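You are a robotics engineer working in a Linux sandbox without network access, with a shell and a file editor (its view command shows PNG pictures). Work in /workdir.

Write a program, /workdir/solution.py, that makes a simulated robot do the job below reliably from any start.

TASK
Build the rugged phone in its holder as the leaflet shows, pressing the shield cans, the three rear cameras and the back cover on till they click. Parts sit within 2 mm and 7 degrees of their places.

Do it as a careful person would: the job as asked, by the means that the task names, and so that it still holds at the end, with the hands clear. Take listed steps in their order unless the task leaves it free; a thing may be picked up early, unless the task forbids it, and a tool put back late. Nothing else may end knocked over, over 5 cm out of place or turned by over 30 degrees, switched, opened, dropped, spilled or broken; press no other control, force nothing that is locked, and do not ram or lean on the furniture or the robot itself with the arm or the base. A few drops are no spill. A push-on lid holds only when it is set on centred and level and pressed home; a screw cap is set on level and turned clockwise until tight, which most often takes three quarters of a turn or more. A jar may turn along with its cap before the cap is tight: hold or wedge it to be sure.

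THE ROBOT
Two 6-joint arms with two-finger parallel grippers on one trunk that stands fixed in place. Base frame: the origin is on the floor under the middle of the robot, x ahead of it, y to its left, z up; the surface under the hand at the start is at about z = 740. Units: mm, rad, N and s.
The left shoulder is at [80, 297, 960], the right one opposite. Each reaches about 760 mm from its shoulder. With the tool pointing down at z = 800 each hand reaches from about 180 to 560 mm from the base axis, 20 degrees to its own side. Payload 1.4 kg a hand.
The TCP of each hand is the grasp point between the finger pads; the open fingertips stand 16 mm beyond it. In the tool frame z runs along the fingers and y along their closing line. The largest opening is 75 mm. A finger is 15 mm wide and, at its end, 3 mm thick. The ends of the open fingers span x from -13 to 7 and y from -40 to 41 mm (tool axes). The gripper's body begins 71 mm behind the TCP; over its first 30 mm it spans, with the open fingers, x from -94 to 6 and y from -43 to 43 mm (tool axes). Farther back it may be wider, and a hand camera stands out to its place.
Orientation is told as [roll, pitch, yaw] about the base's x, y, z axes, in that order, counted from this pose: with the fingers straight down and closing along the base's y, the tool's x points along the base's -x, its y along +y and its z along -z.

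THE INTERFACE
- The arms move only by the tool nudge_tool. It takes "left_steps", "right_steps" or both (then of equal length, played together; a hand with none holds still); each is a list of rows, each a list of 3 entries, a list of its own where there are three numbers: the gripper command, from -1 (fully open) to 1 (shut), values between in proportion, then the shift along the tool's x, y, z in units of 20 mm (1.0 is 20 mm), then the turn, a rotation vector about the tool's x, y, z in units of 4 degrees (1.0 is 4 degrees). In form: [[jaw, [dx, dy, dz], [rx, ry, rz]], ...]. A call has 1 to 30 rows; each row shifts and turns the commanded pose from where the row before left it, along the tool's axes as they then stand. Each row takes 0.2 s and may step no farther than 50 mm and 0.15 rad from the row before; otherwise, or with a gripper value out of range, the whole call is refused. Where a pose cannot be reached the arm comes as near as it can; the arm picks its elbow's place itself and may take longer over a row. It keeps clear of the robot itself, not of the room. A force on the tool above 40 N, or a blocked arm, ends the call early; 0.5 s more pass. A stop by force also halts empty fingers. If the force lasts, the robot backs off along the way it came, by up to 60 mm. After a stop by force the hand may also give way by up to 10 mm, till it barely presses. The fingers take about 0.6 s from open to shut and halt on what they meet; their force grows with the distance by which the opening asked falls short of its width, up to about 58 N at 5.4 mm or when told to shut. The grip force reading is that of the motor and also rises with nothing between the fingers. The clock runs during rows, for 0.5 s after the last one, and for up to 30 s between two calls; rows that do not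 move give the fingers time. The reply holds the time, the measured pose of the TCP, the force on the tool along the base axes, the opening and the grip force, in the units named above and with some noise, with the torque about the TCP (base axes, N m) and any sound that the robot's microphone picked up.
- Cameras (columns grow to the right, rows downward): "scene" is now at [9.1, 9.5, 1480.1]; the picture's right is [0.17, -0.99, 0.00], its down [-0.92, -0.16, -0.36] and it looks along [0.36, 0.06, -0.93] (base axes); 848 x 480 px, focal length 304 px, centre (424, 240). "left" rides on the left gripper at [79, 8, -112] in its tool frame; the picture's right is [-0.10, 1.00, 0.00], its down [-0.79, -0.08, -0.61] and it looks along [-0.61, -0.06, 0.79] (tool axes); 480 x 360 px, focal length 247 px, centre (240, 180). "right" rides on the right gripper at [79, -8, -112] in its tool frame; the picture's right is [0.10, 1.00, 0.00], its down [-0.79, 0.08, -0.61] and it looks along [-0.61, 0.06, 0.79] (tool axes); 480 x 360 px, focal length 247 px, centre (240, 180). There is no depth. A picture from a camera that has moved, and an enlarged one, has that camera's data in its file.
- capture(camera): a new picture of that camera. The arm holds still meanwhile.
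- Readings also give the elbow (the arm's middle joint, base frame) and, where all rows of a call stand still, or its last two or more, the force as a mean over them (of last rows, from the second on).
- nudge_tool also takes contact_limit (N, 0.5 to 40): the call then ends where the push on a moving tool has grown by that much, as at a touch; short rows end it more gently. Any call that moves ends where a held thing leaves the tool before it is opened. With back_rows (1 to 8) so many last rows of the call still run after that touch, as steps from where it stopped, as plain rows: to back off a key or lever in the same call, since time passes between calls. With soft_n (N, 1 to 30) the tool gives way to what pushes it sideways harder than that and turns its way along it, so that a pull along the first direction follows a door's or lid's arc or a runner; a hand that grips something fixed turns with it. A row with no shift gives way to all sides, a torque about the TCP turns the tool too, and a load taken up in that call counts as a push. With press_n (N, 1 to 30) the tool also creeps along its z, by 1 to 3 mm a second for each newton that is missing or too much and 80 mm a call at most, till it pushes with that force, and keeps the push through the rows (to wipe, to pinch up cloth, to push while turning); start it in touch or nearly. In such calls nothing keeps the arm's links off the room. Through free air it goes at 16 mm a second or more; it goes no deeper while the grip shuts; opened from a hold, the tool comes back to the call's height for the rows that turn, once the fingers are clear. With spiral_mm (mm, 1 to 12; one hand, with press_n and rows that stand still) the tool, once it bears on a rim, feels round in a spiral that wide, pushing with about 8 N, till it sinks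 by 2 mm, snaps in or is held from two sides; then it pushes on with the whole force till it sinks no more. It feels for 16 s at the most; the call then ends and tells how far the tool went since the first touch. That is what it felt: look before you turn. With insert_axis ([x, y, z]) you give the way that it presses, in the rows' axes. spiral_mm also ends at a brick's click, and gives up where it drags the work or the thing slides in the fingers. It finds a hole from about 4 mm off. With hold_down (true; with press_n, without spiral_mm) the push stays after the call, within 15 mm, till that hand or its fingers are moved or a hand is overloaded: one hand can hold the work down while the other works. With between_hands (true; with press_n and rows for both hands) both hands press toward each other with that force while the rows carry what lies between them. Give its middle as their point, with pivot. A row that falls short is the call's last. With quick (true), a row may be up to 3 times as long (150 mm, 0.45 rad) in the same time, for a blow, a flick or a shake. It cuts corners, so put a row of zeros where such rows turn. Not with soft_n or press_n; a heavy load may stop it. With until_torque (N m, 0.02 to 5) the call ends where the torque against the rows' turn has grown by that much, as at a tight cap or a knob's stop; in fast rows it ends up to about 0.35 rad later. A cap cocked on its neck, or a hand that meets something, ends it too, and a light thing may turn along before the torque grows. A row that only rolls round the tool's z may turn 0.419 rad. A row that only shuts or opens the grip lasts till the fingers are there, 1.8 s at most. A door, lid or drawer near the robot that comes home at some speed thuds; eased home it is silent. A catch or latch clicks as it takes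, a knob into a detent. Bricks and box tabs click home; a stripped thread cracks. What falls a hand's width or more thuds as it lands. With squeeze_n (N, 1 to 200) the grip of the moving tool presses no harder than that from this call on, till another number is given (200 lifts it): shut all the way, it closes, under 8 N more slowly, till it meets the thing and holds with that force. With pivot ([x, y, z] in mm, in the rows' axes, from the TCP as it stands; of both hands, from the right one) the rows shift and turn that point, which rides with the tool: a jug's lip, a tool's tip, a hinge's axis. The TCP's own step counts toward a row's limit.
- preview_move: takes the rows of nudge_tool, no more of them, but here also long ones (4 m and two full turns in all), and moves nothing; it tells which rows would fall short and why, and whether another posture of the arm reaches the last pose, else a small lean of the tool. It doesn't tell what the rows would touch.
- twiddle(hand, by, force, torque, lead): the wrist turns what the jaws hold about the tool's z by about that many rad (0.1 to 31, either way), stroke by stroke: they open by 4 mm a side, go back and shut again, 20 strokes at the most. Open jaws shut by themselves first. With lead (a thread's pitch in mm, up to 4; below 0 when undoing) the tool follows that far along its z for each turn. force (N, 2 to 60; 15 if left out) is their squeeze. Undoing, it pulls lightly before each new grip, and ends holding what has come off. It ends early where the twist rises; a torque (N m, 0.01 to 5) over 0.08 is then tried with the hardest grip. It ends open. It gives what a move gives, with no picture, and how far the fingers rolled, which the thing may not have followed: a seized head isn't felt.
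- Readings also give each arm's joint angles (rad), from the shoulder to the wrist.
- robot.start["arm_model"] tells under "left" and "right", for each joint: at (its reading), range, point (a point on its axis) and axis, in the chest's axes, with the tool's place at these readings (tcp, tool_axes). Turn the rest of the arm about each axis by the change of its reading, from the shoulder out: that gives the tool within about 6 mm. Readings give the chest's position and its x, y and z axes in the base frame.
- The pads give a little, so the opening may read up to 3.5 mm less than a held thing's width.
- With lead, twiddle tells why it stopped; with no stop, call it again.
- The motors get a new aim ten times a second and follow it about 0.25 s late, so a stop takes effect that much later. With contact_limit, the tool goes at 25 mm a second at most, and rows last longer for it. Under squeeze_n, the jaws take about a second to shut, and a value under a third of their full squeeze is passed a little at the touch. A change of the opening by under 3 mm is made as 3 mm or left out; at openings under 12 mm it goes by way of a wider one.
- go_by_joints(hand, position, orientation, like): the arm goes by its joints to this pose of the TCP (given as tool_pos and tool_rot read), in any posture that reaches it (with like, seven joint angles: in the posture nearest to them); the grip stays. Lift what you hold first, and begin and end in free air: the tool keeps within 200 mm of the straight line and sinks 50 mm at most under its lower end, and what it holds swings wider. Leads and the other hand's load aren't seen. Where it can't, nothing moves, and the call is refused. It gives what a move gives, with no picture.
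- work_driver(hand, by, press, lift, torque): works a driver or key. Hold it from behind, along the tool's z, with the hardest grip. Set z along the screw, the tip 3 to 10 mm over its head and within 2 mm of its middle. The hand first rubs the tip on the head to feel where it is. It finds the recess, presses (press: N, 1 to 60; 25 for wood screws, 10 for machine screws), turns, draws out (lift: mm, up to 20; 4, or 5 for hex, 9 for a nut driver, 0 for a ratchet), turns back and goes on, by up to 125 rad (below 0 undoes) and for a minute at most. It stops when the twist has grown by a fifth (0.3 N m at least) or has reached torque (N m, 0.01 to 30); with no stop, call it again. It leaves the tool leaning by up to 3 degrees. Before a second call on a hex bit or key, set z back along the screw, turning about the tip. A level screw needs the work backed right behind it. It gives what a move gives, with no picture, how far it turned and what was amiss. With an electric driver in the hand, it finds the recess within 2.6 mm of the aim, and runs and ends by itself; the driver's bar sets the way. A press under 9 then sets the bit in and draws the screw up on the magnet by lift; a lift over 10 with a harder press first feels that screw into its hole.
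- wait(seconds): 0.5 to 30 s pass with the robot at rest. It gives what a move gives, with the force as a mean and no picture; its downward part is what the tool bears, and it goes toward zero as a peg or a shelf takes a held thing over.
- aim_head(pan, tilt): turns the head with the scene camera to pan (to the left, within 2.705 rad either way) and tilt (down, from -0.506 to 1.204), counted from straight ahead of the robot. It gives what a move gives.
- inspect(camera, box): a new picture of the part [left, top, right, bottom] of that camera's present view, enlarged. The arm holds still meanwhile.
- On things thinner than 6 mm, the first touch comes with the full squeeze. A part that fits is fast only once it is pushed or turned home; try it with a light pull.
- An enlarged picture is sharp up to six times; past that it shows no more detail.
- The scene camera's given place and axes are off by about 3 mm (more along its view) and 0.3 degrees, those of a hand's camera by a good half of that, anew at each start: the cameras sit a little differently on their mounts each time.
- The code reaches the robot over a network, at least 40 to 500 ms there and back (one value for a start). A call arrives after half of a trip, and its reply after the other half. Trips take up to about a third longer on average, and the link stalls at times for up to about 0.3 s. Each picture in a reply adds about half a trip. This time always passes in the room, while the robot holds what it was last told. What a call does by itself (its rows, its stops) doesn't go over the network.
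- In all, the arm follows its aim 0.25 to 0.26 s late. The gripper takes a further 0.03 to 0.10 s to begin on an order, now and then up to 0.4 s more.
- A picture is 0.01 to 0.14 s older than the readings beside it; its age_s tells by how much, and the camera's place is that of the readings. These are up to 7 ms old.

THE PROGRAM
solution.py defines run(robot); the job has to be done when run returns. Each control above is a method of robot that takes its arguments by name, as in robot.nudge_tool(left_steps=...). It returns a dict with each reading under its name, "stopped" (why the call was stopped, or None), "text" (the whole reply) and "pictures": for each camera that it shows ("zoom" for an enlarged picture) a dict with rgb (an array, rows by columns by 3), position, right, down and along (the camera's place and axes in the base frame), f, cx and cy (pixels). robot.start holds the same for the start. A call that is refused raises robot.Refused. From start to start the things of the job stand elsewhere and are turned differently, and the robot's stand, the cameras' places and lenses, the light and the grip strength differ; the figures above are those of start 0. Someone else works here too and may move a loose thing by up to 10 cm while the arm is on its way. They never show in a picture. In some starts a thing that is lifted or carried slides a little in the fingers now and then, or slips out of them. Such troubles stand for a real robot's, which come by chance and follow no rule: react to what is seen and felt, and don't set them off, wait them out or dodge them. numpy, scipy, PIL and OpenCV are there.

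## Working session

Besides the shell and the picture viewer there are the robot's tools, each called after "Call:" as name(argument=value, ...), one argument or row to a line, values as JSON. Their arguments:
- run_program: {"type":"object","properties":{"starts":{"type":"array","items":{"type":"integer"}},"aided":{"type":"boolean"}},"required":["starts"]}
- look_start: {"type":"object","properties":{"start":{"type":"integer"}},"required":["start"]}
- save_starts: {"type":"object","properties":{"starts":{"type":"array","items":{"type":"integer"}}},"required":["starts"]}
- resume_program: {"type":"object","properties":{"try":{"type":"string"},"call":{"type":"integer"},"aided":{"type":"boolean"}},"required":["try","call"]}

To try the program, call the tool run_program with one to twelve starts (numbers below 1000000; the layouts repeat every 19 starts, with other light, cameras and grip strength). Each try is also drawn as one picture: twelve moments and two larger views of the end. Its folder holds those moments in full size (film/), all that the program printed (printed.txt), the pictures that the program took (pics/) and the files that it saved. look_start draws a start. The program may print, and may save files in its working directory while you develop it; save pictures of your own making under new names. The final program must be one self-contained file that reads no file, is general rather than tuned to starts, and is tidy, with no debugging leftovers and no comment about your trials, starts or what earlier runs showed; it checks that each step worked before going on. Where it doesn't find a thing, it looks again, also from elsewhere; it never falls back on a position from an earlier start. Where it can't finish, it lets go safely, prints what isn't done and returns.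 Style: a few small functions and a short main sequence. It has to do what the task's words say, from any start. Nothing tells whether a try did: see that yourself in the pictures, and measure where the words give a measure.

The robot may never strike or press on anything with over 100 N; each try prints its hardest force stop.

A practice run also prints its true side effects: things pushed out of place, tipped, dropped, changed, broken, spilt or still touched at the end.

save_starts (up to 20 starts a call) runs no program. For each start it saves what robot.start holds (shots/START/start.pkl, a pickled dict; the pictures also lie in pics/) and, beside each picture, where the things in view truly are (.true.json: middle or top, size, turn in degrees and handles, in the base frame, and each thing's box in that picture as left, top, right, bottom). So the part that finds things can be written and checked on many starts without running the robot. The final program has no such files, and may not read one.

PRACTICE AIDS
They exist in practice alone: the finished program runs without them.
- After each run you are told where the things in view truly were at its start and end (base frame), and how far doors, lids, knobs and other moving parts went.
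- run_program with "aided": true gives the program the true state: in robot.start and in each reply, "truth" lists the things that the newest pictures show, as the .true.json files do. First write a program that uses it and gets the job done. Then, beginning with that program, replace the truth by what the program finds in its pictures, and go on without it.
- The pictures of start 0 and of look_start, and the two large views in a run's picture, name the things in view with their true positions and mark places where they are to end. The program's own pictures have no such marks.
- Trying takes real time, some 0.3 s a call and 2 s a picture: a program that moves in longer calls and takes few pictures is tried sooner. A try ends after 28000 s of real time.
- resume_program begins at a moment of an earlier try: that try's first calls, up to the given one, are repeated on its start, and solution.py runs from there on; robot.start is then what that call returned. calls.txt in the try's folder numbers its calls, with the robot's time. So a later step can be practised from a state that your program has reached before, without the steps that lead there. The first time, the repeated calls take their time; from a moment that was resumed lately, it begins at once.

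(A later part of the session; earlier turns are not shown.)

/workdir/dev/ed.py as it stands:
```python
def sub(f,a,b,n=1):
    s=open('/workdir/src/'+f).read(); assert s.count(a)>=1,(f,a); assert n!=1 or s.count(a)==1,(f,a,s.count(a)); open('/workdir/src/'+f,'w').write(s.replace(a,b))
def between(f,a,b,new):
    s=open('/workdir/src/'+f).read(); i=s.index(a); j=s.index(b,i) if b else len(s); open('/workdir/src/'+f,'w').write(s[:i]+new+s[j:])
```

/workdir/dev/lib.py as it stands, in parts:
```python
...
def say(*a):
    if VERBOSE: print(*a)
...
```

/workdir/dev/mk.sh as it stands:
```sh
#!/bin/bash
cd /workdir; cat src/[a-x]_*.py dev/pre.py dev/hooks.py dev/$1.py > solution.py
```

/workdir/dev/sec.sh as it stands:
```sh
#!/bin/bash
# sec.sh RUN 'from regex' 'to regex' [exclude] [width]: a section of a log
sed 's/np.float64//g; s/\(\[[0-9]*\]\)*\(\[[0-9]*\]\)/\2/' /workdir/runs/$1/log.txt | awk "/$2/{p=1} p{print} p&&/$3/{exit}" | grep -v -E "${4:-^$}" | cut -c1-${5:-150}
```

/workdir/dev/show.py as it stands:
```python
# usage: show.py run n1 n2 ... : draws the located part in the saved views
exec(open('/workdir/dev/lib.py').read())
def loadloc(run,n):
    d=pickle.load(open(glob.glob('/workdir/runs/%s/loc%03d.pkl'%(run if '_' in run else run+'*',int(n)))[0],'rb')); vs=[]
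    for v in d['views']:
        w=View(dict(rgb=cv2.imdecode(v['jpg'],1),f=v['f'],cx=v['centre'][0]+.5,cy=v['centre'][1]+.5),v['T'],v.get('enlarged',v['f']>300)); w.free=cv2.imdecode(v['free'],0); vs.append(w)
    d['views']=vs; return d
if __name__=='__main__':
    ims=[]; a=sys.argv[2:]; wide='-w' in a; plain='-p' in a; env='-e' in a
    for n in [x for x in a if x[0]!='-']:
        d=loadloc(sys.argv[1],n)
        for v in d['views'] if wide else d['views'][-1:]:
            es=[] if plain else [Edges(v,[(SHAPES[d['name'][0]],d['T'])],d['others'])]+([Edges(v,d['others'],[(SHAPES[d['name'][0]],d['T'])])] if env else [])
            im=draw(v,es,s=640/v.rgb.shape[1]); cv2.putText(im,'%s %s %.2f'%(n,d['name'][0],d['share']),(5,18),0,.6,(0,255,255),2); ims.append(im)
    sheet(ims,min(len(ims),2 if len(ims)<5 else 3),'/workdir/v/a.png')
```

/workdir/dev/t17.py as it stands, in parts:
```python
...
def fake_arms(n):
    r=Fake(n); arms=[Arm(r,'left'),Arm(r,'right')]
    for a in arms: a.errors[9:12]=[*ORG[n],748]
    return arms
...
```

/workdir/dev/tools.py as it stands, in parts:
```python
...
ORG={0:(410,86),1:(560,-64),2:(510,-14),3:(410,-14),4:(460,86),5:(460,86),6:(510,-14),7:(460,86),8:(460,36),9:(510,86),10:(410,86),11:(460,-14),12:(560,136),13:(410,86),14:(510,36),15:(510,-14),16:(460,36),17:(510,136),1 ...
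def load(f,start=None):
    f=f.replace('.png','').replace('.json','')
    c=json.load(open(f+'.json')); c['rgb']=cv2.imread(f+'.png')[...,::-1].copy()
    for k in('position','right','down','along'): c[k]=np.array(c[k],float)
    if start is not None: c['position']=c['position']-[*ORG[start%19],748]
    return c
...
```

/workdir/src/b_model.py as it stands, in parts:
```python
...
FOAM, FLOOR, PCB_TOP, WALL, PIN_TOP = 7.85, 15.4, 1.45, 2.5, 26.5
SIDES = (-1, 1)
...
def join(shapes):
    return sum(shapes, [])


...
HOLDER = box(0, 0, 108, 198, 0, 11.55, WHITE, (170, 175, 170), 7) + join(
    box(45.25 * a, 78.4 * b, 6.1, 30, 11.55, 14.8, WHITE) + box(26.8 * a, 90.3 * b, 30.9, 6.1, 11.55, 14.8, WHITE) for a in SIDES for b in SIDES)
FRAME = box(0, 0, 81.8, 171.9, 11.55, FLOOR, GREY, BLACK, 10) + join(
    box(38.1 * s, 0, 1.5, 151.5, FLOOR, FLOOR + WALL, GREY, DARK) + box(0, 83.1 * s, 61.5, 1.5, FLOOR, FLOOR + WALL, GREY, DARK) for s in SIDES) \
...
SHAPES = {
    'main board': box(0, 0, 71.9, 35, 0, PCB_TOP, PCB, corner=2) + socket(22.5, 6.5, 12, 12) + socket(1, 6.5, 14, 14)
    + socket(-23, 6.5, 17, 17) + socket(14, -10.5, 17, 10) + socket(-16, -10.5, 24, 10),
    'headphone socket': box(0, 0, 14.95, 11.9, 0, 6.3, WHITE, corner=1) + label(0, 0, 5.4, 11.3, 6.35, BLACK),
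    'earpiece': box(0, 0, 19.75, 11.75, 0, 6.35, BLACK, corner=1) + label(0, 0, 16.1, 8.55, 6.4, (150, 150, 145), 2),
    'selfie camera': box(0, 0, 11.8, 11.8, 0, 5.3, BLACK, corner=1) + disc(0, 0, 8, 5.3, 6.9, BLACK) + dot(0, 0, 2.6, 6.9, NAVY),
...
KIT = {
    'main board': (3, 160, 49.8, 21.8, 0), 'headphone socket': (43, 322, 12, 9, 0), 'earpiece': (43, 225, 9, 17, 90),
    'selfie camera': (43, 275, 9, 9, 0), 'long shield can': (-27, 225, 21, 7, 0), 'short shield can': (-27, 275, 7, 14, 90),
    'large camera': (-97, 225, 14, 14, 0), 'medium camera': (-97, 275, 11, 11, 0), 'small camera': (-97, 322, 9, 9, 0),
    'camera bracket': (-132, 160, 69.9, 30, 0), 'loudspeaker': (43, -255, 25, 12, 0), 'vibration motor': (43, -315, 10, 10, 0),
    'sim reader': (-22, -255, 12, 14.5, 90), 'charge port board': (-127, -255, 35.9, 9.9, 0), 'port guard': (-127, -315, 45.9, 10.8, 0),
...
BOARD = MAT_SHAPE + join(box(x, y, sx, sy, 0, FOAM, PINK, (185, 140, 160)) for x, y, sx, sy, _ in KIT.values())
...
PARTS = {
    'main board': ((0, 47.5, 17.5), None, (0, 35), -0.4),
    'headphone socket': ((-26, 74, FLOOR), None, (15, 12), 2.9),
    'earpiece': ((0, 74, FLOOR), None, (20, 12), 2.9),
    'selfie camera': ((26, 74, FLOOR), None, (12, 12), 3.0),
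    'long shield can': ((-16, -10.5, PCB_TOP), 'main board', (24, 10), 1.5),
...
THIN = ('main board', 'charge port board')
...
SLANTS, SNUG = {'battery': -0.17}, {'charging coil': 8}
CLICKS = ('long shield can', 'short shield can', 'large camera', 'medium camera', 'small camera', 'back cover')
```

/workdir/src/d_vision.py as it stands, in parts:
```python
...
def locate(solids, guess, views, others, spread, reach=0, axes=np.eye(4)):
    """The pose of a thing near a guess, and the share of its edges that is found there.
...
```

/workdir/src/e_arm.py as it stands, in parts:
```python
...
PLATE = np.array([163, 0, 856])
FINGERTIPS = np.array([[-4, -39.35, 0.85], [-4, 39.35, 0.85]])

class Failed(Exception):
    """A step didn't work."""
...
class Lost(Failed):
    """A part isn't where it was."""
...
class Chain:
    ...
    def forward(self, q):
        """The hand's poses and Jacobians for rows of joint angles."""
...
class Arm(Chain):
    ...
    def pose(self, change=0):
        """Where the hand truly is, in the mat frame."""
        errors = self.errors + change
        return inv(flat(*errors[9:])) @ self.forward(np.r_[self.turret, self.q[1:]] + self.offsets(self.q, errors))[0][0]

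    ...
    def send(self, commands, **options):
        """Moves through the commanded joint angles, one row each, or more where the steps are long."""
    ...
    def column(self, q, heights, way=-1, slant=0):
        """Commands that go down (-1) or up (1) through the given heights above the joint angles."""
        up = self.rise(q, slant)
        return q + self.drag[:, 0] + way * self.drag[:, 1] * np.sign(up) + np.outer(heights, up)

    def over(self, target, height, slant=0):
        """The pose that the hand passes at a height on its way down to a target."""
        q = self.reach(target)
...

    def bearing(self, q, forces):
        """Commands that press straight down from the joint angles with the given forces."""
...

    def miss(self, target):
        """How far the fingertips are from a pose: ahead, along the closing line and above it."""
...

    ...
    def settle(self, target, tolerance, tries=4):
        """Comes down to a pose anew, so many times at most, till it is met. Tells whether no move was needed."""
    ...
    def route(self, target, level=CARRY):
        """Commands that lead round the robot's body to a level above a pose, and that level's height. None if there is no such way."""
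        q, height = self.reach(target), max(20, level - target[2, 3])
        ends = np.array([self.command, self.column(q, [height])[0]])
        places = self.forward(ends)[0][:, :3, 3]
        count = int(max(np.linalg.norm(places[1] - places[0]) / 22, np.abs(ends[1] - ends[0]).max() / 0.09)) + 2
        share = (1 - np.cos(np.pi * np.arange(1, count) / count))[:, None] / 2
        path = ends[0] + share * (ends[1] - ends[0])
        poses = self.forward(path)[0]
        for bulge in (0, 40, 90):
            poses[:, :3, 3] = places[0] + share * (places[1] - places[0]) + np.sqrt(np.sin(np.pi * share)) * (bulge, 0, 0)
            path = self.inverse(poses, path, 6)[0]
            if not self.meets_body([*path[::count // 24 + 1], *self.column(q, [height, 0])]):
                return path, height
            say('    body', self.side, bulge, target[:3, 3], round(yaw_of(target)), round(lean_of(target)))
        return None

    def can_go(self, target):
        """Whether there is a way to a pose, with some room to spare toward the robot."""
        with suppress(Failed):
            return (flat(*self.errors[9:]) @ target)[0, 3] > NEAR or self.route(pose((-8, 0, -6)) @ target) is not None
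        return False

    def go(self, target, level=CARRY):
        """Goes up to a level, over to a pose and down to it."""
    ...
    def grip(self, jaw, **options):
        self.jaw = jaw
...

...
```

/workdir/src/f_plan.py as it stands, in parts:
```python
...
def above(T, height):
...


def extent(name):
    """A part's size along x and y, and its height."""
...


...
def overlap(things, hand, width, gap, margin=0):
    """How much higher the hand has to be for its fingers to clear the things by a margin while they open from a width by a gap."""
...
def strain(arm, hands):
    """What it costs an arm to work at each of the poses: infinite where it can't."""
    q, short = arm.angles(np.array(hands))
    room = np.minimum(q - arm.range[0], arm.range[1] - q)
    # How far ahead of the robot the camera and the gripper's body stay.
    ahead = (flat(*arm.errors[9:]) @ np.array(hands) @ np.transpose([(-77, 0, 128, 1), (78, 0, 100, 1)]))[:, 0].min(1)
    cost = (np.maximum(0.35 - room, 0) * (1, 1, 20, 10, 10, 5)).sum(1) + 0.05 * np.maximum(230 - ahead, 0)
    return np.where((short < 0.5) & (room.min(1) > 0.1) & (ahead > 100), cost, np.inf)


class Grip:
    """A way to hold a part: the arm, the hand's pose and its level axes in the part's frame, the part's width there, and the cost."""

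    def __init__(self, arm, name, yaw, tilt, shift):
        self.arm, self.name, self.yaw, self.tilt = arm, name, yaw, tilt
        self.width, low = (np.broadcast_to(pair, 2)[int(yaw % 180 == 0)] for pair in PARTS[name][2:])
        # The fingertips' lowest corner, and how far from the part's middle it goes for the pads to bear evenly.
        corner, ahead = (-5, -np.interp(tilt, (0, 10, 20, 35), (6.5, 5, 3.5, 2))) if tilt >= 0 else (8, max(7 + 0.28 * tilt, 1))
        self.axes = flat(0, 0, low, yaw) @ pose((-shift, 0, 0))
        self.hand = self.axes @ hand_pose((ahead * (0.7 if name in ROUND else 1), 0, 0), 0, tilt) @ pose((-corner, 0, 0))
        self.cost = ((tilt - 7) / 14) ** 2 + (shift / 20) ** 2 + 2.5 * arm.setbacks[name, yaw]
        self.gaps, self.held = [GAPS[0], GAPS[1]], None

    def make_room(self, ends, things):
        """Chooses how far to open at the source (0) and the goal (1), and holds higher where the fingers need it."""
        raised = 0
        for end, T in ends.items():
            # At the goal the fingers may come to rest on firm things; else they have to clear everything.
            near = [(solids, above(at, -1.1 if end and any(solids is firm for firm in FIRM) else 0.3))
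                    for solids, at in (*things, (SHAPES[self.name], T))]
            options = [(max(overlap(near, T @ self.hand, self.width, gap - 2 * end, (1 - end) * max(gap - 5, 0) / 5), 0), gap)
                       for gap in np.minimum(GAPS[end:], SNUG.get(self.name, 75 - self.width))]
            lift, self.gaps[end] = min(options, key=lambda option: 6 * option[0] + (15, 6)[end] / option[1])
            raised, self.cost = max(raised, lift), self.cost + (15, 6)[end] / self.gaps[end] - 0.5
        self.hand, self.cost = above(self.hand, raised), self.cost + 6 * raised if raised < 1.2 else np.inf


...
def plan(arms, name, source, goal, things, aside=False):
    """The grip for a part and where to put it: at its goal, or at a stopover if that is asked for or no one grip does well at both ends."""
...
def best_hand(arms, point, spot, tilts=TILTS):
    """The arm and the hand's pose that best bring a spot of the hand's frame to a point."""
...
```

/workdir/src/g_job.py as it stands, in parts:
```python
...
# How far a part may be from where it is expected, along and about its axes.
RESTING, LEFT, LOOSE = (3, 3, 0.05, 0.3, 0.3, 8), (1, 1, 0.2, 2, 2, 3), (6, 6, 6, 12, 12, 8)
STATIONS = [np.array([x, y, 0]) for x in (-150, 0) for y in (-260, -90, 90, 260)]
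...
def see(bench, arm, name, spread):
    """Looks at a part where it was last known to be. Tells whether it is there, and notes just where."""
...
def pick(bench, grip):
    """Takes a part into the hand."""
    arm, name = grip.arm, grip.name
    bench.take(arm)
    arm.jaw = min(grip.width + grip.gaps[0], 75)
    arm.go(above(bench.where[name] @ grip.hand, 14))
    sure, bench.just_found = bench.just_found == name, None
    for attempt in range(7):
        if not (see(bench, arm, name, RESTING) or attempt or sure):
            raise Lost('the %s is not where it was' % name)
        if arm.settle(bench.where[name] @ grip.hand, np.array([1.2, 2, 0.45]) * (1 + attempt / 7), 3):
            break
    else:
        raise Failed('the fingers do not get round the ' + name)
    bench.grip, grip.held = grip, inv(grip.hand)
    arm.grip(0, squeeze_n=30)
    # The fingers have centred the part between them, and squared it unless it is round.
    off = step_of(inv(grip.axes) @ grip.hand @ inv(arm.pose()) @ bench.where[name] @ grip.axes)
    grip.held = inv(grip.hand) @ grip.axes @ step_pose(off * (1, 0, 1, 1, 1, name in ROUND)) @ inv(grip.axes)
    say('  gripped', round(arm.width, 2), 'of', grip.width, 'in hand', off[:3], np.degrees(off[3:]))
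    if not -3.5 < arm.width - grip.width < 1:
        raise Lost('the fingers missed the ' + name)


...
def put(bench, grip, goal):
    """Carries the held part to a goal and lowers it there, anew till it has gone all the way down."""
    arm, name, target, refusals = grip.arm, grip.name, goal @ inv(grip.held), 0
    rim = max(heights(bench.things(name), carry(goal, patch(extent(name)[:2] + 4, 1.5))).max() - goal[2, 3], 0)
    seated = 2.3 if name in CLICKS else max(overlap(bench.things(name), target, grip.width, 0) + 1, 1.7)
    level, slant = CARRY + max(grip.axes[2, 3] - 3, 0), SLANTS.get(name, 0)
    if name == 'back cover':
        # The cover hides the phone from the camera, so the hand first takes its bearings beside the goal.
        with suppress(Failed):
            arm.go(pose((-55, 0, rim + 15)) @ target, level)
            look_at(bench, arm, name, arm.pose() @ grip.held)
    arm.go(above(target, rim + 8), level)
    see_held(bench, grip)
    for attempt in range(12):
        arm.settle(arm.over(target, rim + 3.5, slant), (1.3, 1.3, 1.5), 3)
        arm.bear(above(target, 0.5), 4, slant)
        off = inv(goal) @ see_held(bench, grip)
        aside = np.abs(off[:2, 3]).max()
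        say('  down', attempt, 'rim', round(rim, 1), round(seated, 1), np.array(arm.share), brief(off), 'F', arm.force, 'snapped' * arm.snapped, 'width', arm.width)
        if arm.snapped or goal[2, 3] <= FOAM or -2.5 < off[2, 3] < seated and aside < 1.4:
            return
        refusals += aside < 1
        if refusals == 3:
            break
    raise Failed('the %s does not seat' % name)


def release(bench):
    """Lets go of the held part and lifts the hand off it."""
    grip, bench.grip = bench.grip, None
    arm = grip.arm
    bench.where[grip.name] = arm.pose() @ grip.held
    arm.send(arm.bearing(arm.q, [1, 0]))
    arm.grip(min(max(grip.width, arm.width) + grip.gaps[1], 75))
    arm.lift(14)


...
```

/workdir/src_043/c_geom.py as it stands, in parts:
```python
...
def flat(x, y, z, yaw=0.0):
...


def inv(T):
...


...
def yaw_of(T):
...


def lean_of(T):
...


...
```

```bash
cd /workdir && cat runs/047_start31/log.txt runs/047_start20/log.txt | grep -v "wait - | still - | part - | shut - | open -" | cut -c1-170; wc -l runs/047*/log.txt
```

```text
1 wait - | still [-0.4 -0.3 -0.3] | part [-0.2  0.9 -1.8] | shut [-2.1  0.3 -0.7] | open - [ 1.   -3.57 18.14 -7.11  3.52  4.37]
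2 wait [ 0.1 -0.5 -0.2] | still - | part - | shut - | open - 
3 wait - | still - | part - | shut [ 0.4 -0.1  0. ] | open [-0.1 -0.5  0. ] [ 0.47 -0.57  0.38 -2.   -2.28  1.98]
7 wait - | still - | part - | shut - | open [0.  0.4 0. ] 
12 wait - | still - | part [-0.5 -0.  -0.4] | shut - | open - [-0.18 -0.78  2.08 -2.28  0.13 -0.09]
13 wait - | still - | part - | shut [ 0.4  0.4 -0. ] | open - [-0.04 -1.16  2.18 -1.51 -0.01 -1.84]
15 wait - | still - | part [ 1.3 -0.1 -0.4] | shut - | open - [ 0.18  0.73  0.05 -6.5   0.25 -0.29]
19 wait - | still - | part [ 0.5  0.2 -0.4] | shut [-0.6  0.1 -1.7] | open [-0.9  0.1  0.6] [-1.14  3.85  0.09  0.04  0.45 -1.19]
21 wait - | still - | part [ 0.1 -0.3  0.7] | shut - | open - [-0.38  0.68 -5.31  4.66  0.   -0.38]
22 wait [ 0.   0.5 -0.1] | still - | part - | shut - | open - [-1.31  1.11 -1.73  1.2   0.02  1.48]
a pose is out of reach
1 wait - | still - | part - | shut [ 0.3 -0.1  0.7] | open - [ 0.65  2.06 -5.91  2.82  0.22  0.73]
2 wait - | still - | part [ 0.  -0.4  0.1] | shut [0.1 0.5 0. ] | open - [-0.04  0.77 -1.4  -0.39  0.09  0.22]
3 wait - | still - | part - | shut - | open [ 0.5 -0.3 -0. ] [-0.59  0.74 -0.68 -2.19 -2.27 -1.96]
4 wait - | still - | part [-0.4 -0.4  0. ] | shut [ 0.7 -0.1 -1.2] | open - [ 2.14  2.25  1.38 -2.65  0.29  2.12]
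5 wait - | still - | part [ 0.5 -0.   0.7] | shut [-0.1 -0.4  0.1] | open - [ 0.57 -0.17 -4.11  1.41  0.89  1.5 ]
8 wait - | still - | part [ 0.3 -0.4  0.3] | shut [0.4 0.3 0.1] | open - [ 0.45 -0.55 -1.52 -1.93 -0.14  0.51]
10 wait - | still - | part - | shut - | open [ 0.5 -0.8  0.4] [ 0.52 -1.5  -0.5  -2.36 -0.74  0.19]
12 wait - | still - | part [ 0.  -0.7 -0.1] | shut - | open - [ 1.79 -1.03  1.54 -2.66  0.28  1.98]
15 wait [0.3 0.4 0.2] | still - | part - | shut - | open - [-1.21  0.32 -1.37  0.34  0.03 -0.99]
16 wait - | still - | part - | shut [0.  0.4 0. ] | open - [-0.05 -0.87  1.46 -2.57 -0.3   0.02]
19 wait - | still - | part - | shut - | open [ 0.2  0.1 -0.5] [ 0.52 -2.41  4.26 -5.81 -0.65 -1.43]
20 wait - | still - | part - | shut [-0.1 -0.5 -0.1] | open - [ 2.78  1.36 -0.98  0.17  1.94  0.62]
22 wait [0.3 0.4 0.2] | still - | part [ 0.8 -0.2 -0.2] | shut - | open - [-0.76 -0.14 -0.25 -4.58 -0.18  0.56]
a pose is out of reach
  24 runs/047_start20/log.txt
  24 runs/047_start31/log.txt
  48 total
```

```bash
cd /workdir && cat > dev/t38.py <<'E'
exec(open('/workdir/dev/show.py').read().split("if __name__")[0])
from collections import defaultdict
res=defaultdict(list)
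for run in sys.argv[1:]:
    for f in sorted(glob.glob('/workdir/runs/%s/loc*.pkl'%run)):
        d=pickle.load(open(f,'rb'))
        if d.get('spread')!=RESTING or len(d['views'])!=2 or d['share']<.3: continue
        name=d['name'][0]
        if extent(name).max()<27: continue
        d=loadloc(run,f[-7:-4])
        T,s=locate(SHAPES[name],d['guess'],d['views'],d['others'],(3,3,2,.3,.3,8),5)
        res[name].append((round(s-d['share'],2),round(T[2,3]-d['T'][2,3],1)))
for k in res:
    r=np.array(res[k]); print('%-19s'%k,len(r),'dz sd %.2f'%r[:,1].std(),'gain>.04:',' '.join('%.2f/%.1f'%tuple(x) for x in r[r[:,0]>.04]),'| big dz:',' '.join('%.2f/%.1f'%tuple(x) for x in r[(r[:,0]<=.04)&(abs(r[:,1])>.8)]))
E
python3 dev/t38.py 046_start38 046_start32 046_start31 046_start23 043_start20 043_start22 043_start28
```

```text
main board          16 dz sd 0.07 gain>.04:  | big dz: 
camera bracket      29 dz sd 0.33 gain>.04: 0.07/0.9 | big dz: 
loudspeaker         18 dz sd 0.63 gain>.04: 0.11/0.8 0.14/0.7 | big dz: -0.01/-0.9 0.00/-1.1 -0.02/1.1 -0.04/0.9 0.00/-0.9
charge port board   15 dz sd 0.13 gain>.04:  | big dz: 
port guard          34 dz sd 0.93 gain>.04: 0.09/-1.1 0.12/-1.9 0.15/1.5 0.11/1.8 0.09/0.6 0.05/-0.8 0.11/-1.2 0.10/-1.4 0.12/-1.9 | big dz: -0.03/-1.8 0.01/-2.0 -0.05/-1.4 0.04/-1.4 -0.00/1.0
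battery             21 dz sd 0.33 gain>.04: 0.12/-0.6 | big dz: 
charging coil       35 dz sd 0.33 gain>.04: 0.05/0.8 0.06/0.4 | big dz: 0.03/1.1
back cover          40 dz sd 0.52 gain>.04: 0.07/-0.8 0.07/-1.0 0.10/-1.1 0.16/-1.3 0.16/-1.4 0.14/-1.3 0.57/-0.8 0.14/-1.3 0.15/-1.3 0.51/-1.0 0.12/-1.2 0.13/-1.2 0.59/-1.0 0.14/-1.4 0.23/-1.6 0.52/-0.8 0.07/-0.9 0.20/-1.3 0.16/-1.3 | big dz: 
```

```bash
cd /workdir && python3 - <<'E'
exec(open('/workdir/dev/ed.py').read())
sub('e_arm.py',"FINGERTIPS =","""# Balls round the hand's bulk, the camera first: their middles in the hand's frame, and their radii.
BULK, RADII = np.array([(-77, 0, 128, 1), *((x, 50 * s, 71, 1) for x in (1, 92) for s in SIDES)]), np.array([24, 10, 10, 10, 10])
FINGERTIPS =""")
between('f_plan.py',"    # How far ahead of the robot the camera","class Grip:",'''    # How far the hand stays from the robot's plate, and its camera ahead of that.
    beyond = (arm.forward(q)[0] @ BULK.T)[:, [0, 2]] - PLATE[[0, 2], None]
    clear, ahead = (np.linalg.norm(np.maximum(beyond, 0), axis=1) - RADII).min(1), beyond[:, 0, 0]
    cost = (np.maximum(0.35 - room, 0) * (1, 1, 20, 10, 10, 5)).sum(1) + 0.1 * np.maximum(30 - clear, 0) + 0.05 * np.maximum(55 - ahead, 0)
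    return np.where((short < 0.5) & (room.min(1) > 0.1) & (clear > 7) & (ahead > 7), cost, np.inf)


''')
sub('e_arm.py',"self.route(pose((-8, 0, -6)) @ target)","self.route(pose((-4, 0, -4)) @ target)")
between('g_job.py',"    arm.jaw = min(grip.width + grip.gaps[0], 75)","    # The fingers have centred",'''    arm.jaw = opening = min(grip.width + grip.gaps[0], 75)
    arm.go(above(bench.where[name] @ grip.hand, 14))
    sure, bench.just_found = bench.just_found == name, None
    for attempt in range(8):
        if not (see(bench, arm, name, SIZED if name in FLAT else RESTING) or attempt or sure):
            raise Lost('the %s is not where it was' % name)
        target, leeway = bench.where[name] @ grip.hand, 1 + attempt / 7
        if arm.settle(target, np.array([1.2, 2, 0.45]) * leeway, 3):
            # The joints may creep while the fingers shut.
            arm.grip(0, squeeze_n=30)
            if abs(arm.miss(target)[2]) < leeway:
                break
            say('  crept', arm.miss(target))
            arm.grip(opening)
    else:
        raise Failed('the fingers do not get round the ' + name)
    bench.grip, grip.held = grip, inv(grip.hand)
''')
sub('g_job.py',"RESTING, LEFT, LOOSE = (3, 3, 0.05, 0.3, 0.3, 8), (1, 1, 0.2, 2, 2, 3), (6, 6, 6, 12, 12, 8)","RESTING, SIZED, LEFT, LOOSE = (3, 3, 0.05, 0.3, 0.3, 8), (3, 3, 1.5, 0.3, 0.3, 8), (1, 1, 0.2, 2, 2, 3), (6, 6, 6, 12, 12, 8)")
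sub('b_model.py',"CLICKS = (","""# Wide parts, whose size in a picture tells how far off they are.
FLAT = (*THIN, 'camera bracket', 'port guard', 'battery', 'charging coil')
CLICKS = (""")
sub('g_job.py',"    seated = 2.3 if name in CLICKS else max(overlap(bench.things(name), target, grip.width, 0) + 1, 1.7)","    seated = max(overlap(bench.things(name), target, grip.width, 0) + 1, 2.3 if name in CLICKS else 1.7)")
sub('g_job.py',"    arm.send(arm.bearing(arm.q, [1, 0]))\n","    arm.send(arm.column(arm.q, [0, 0], 0.3))\n")
E
grep -n "grip.held = \|grip, grip.held" src/g_job.py
cat > dev/t40.py <<'E'
# planner for the bracket near the robot
exec(open('/workdir/dev/t17.py').read().split("if __name__")[0])
for n,x,y,yaw in ((0,216,283,70),(0,218,366,70),(13,220,344,268),(10,209,226,-36),(3,239,233,168),(0,200,200,45),(0,205,100,-135),(0,195,250,0),(0,195,250,90)):
  out=[]
  for seed in range(4):
    arms=fake_arms(n); rng=np.random.default_rng(seed)
    for a in arms: a.errors[:6]=rng.normal(0,0.025,6)*(seed>0)
    where={k:flat(x,y,FOAM,yaw) for k,(x,y,_,_,yaw) in KIT.items()}
    name='camera bracket'
    for k in list(PARTS)[:9]: where[k]=(where[PARTS[k][1]] if PARTS[k][1] else np.eye(4))@pose(PARTS[k][0])
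    where[name]=flat(x-ORG[n][0],y-ORG[n][1],0,yaw); where['back cover']=flat(-130,-20,0,0); goal=pose(PARTS[name][0])
    things=[(BOARD,np.eye(4)),(HOLDER,np.eye(4)),(FRAME,np.eye(4))]+[(SHAPES[k],T) for k,T in where.items() if k!=name]
    txt=''
    for leg in range(3):
        try: g,to=plan(arms,name,where[name],goal,things)
        except Failed as e: txt+='FAIL'; break
        txt+='%s%d/%d%s:%.0f'%(g.arm.side[0],g.yaw,g.tilt,'s%d'%np.hypot(*g.axes[:2,3]) if g.axes[:2,3].any() else '',g.cost); where[name]=to
        if to is goal: break
        txt+='>'
    try: a,h=best_hand(arms,np.array([x-ORG[n][0],y-ORG[n][1],0]),(-10,40,-55)); txt+=' E(%s %d %d)'%(a.side[0],yaw_of(h),lean_of(h))
    except Failed: txt+=' EFAIL'
    out.append(txt)
  print(n,x,y,yaw,' | '.join(out),flush=True)
E
python3 dev/t40.py
```

```text
188:    bench.grip, grip.held = grip, inv(grip.hand)
191:    grip.held = inv(grip.hand) @ grip.axes @ step_pose(off * (1, 0, 1, 1, 1, name in ROUND)) @ inv(grip.axes)
0 216 283 70 l0/-15s18:8 E(l 75 9) | l0/-15s18:8 E(l 75 9) | l270/-20:12 E(l 75 4) | l270/-15:13 E(l 75 4)
0 218 366 70 l0/-10s18:6 E(l 75 9) | l0/-10s18:6 E(l 75 9) | l270/-20:12 E(l 75 4) | l270/-20:13 E(l 75 4)
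13 220 344 268 l90/-20:12 E(l 75 9) | l90/-20:12 E(l 75 9) | l90/-20:12 E(l 75 4) | l90/-25:13 E(l 75 9)
10 209 226 -36 l0/-15:7 E(l 75 4) | l0/-15:7 E(l 75 9) | l0/-15s18:12 E(l 75 4) | l0/-15:8 E(l 75 4)
3 239 233 168 l180/-10s18:4>l0/5:1 E(l 59 9) | l180/-10s18:3>l0/5:1 E(l 59 9) | l180/-10s18:4>l0/5:0 E(l 59 4) | l270/5:8 E(l 59 9)
0 200 200 45 l0/-10s18:7 E(l 75 4) | l0/-10s18:7 E(l 75 4) | r90/30:11 E(r 89 15) | l0/-15s18:9 E(l 75 4)
0 205 100 -135 l180/-20:9>l0/5:1 E(r 75 4) | l0/35s18:7 E(r 75 4) | l0/40:10 E(r 75 4) | l180/-15:8>l0/5:0 E(l 59 4)
0 195 250 0 l0/-20s18:7>l0/5:0 E(l 90 5) | l0/-20s18:7>l0/5:0 E(l 90 5) | l0/-20s18:7>l0/5:0 E(l 90 5) | l0/-20s18:8>l0/0:1 E(l 75 4)
0 195 250 90 l270/-25:14 E(l 90 5) | l270/-25:14 E(l 90 5) | l270/-30:16 E(l 90 5) | l270/-25:15 E(l 75 4)
```

```bash
cd /workdir && sed -i 's/    bench.grip, grip.held = grip, inv(grip.hand)/    bench.grip = grip/' src/g_job.py && for r in 38 32 31 23; do dev/sec.sh 046_start$r 'DONE sim' 'DONE charge port' 'settle|DONE' 120; done; python3 dev/show.py 046_start38 81 82; cp v/a.png v/b.png;
```

```text
    body right 0 [-133.8  -255.      3.46] 0 20
    body right 40 [-133.8  -255.      3.46] 0 20
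    body right 90 [-133.8  -255.      3.46] 0 20
    body right 0 [-133.17 -255.      4.65] 0 30
    body right 40 [-133.17 -255.      4.65] 0 30
    body right 90 [-133.17 -255.      4.65] 0 30
    body right 0 [-132.9  -255.      4.42] 0 35
    body right 40 [-132.9  -255.      4.42] 0 35
    body right 90 [-132.9  -255.      4.42] 0 35
    body right 0 [-133.17 -255.      4.79] 0 40
    body right 40 [-133.17 -255.      4.79] 0 40
    body right 90 [-133.17 -255.      4.79] 0 40
charge port board right 90 10 cost 0.23 [(22.0), (12.0)]  clock 1019.0
[80]    see [0.88 0.89] 0.78 [-0.04 -0.06  0.  ] [ 0.  0. -0.]
[81]    see [0.89 0.89] 0.67 [-0.41  0.01  0.01] [0.  0.1 0.2]
  gripped 45.4 of 46 in hand [ 0.05  0.97 -0.12] [0.1  0.07 0.28]
  down 0 rim 8.0 1.7 [0.78 0.67] [0.02 1.95 9.2 ] [ 0.5  0.2 -0.1] F [-1.6 -0.1  9.3]  width 45.4
  down 1 rim 8.0 1.7 [0.79 0.61] [-0.38 -0.64  0.54] [ 0.3  0.3 -0.2] F [0.4 1.1 6.9]  width 45.4
[82]    see [0.77 0.6 ] 0.59 [-0.01 -0.15  0.03] [1.3 0.8 0.5]
  left [-0.4  -0.79  0.03] [1.3 0.8 0.3]
    body right 0 [-134.42 -255.      3.16] 0 15
    body right 40 [-134.42 -255.      3.16] 0 15
    body right 90 [-134.42 -255.      3.16] 0 15
    body right 0 [-133.8  -255.      3.32] 0 20
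    body right 40 [-133.8  -255.      3.32] 0 20
    body right 90 [-133.8  -255.      3.32] 0 20
    body right 0 [-133.47 -255.      3.57] 0 25
    body right 40 [-133.47 -255.      3.57] 0 25
    body right 90 [-133.47 -255.      3.57] 0 25
    body right 0 [-133.17 -255.      4.  ] 0 30
    body right 40 [-133.17 -255.      4.  ] 0 30
    body right 90 [-133.17 -255.      4.  ] 0 30
    body right 0 [-132.9 -255.     4.4] 0 35
    body right 40 [-132.9 -255.     4.4] 0 35
    body right 90 [-132.9 -255.     4.4] 0 35
    body right 0 [-133.17 -255.      4.79] 0 40
    body right 40 [-133.17 -255.      4.79] 0 40
    body right 90 [-133.17 -255.      4.79] 0 40
charge port board left 270 10 cost 0.23 [(22.0), (12.0)]  clock 947.5
[71]    see [0.81 0.84] 0.84 [ 0.13 -0.01  0.01] [-0.1  0.   0.2]
[72]    see [0.81 0.83] 0.8 [-0.06  0.07  0.  ] [-0.1  0.  -0.1]
[73]    see [0.78 0.82] 0.81 [-0.08 -0.01  0.  ] [ 0.   0.  -0.1]
  gripped 45.5 of 46 in hand [ 0.39 -0.14  0.23] [ 0.08 -0.27 -0.3 ]
  down 0 rim 8.0 1.7 [0.66 0.63] [ 1.3  -1.6   7.81] [-0.4 -0.5  0. ] F [-2.6 -0.3  8.9]  width 45.5
  down 1 rim 8.0 1.7 [0.72 0.66] [-0.07  0.62  0.01] [-0.1  0.1  0. ] F [-1.5  0.3  5.9]  width 45.5
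[74]    see [0.71 0.65] 0.6 [-0.1  -0.41  0.04] [-0.6 -0.  -0.4]
  left [-0.17  0.2   0.04] [-0.6 -0.  -0.3]
charge port board left 270 30 cost 2.88 [(22.0), (12.0)]  clock 1262.0
[88]    see [0.81 0.68] 0.82 [-0.39 -0.2   0.  ] [0.2 0.  0. ]
[89]    see [0.73 0.65] 0.72 [ 0.26 -0.03  0.01] [-0.   0.  -0.1]
  gripped 45.1 of 46 in hand [-0.31 -0.07  0.46] [-0.02  0.16  0.01]
  down 0 rim 8.0 1.7 [0.7  0.58] [ 2.07 -1.61  9.23] [-1.3 -0.3  0.1] F [-1.1  0.4  7.6]  width 45.1
  down 1 rim 8.0 1.7 [0.7  0.63] [ 0.18 -0.41  0.54] [-0.4  0.1 -0.2] F [-0.6 -0.9  5.5]  width 45.1
[90]    see [0.7  0.61] 0.59 [-0.09 -0.49  0.02] [0.5 0.1 0. ]
  left [ 0.09 -0.9   0.02] [ 0.5  0.1 -0.1]
    body right 0 [-132.9 -255.     4.4] 0 35
    body right 40 [-132.9 -255.     4.4] 0 35
    body right 90 [-132.9 -255.     4.4] 0 35
charge port board right 90 10 cost 0.23 [(22.0), (12.0)]  clock 772.2
[61]    see [0.94 0.95] 0.62 [-0.09 -0.03  0.01] [0.1 0.1 0.1]
[62]    see [0.93 0.94] 0.58 [ 0.01 -0.02  0.01] [0.1 0.1 0.1]
  gripped 45.4 of 46 in hand [ 0.47 -0.17  0.41] [-0.01 -0.08  0.23]
  down 0 rim 8.0 1.7 [0.7 0.5] [ 0.59  0.75 -0.23] [ 0.1 -0.1  0.2] F [1.  2.  4.8]  width 45.4
[63]    see [0.71 0.57] 0.46 [ 0.06 -0.48  0.03] [-0.9  0.8  0.4]
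  left [0.65 0.27 0.03] [-0.9  0.8  0.6]
```

View /workdir/v/a.png

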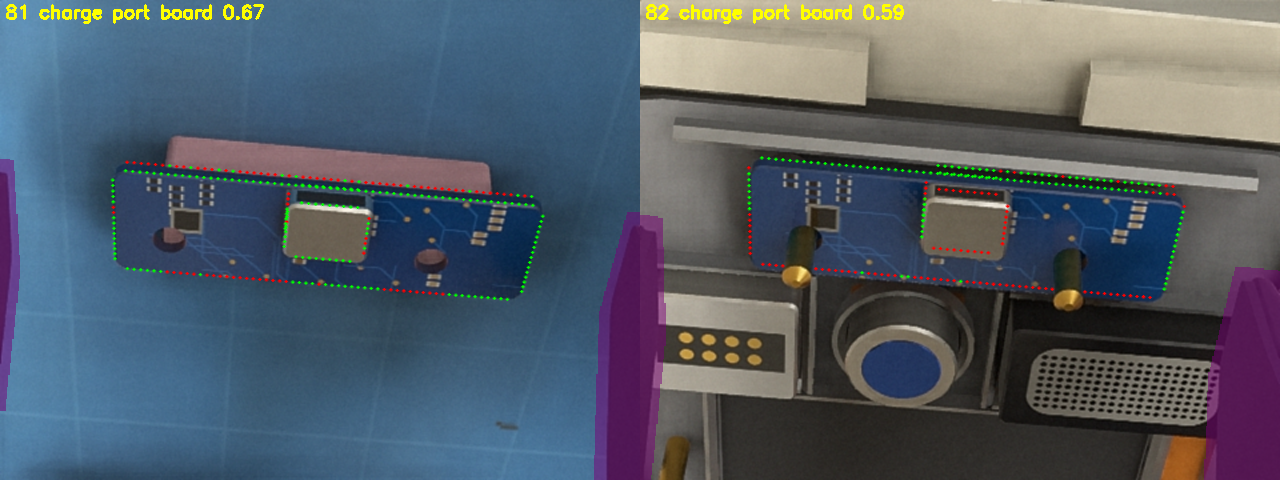

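```bash
cd /workdir && python3 - <<'E'
exec(open('/workdir/dev/ed.py').read())
sub('g_job.py',"arm.settle(arm.over(target, rim + 3.5, slant), (1.3, 1.3, 1.5), 3)","arm.settle(arm.over(target, rim + 3.5, slant), (0.8, 0.8, 1.5) if rim > 5 else (1.2, 1.2, 1.5))")
sub('e_arm.py',"            say('    body', self.side, bulge,","            if bulge == 90: say('    body', self.side, bulge,")
E
dev/mk.sh none; python3 -c "import ast;ast.parse(open('/workdir/solution.py').read())"
```

```text
(no output)
```

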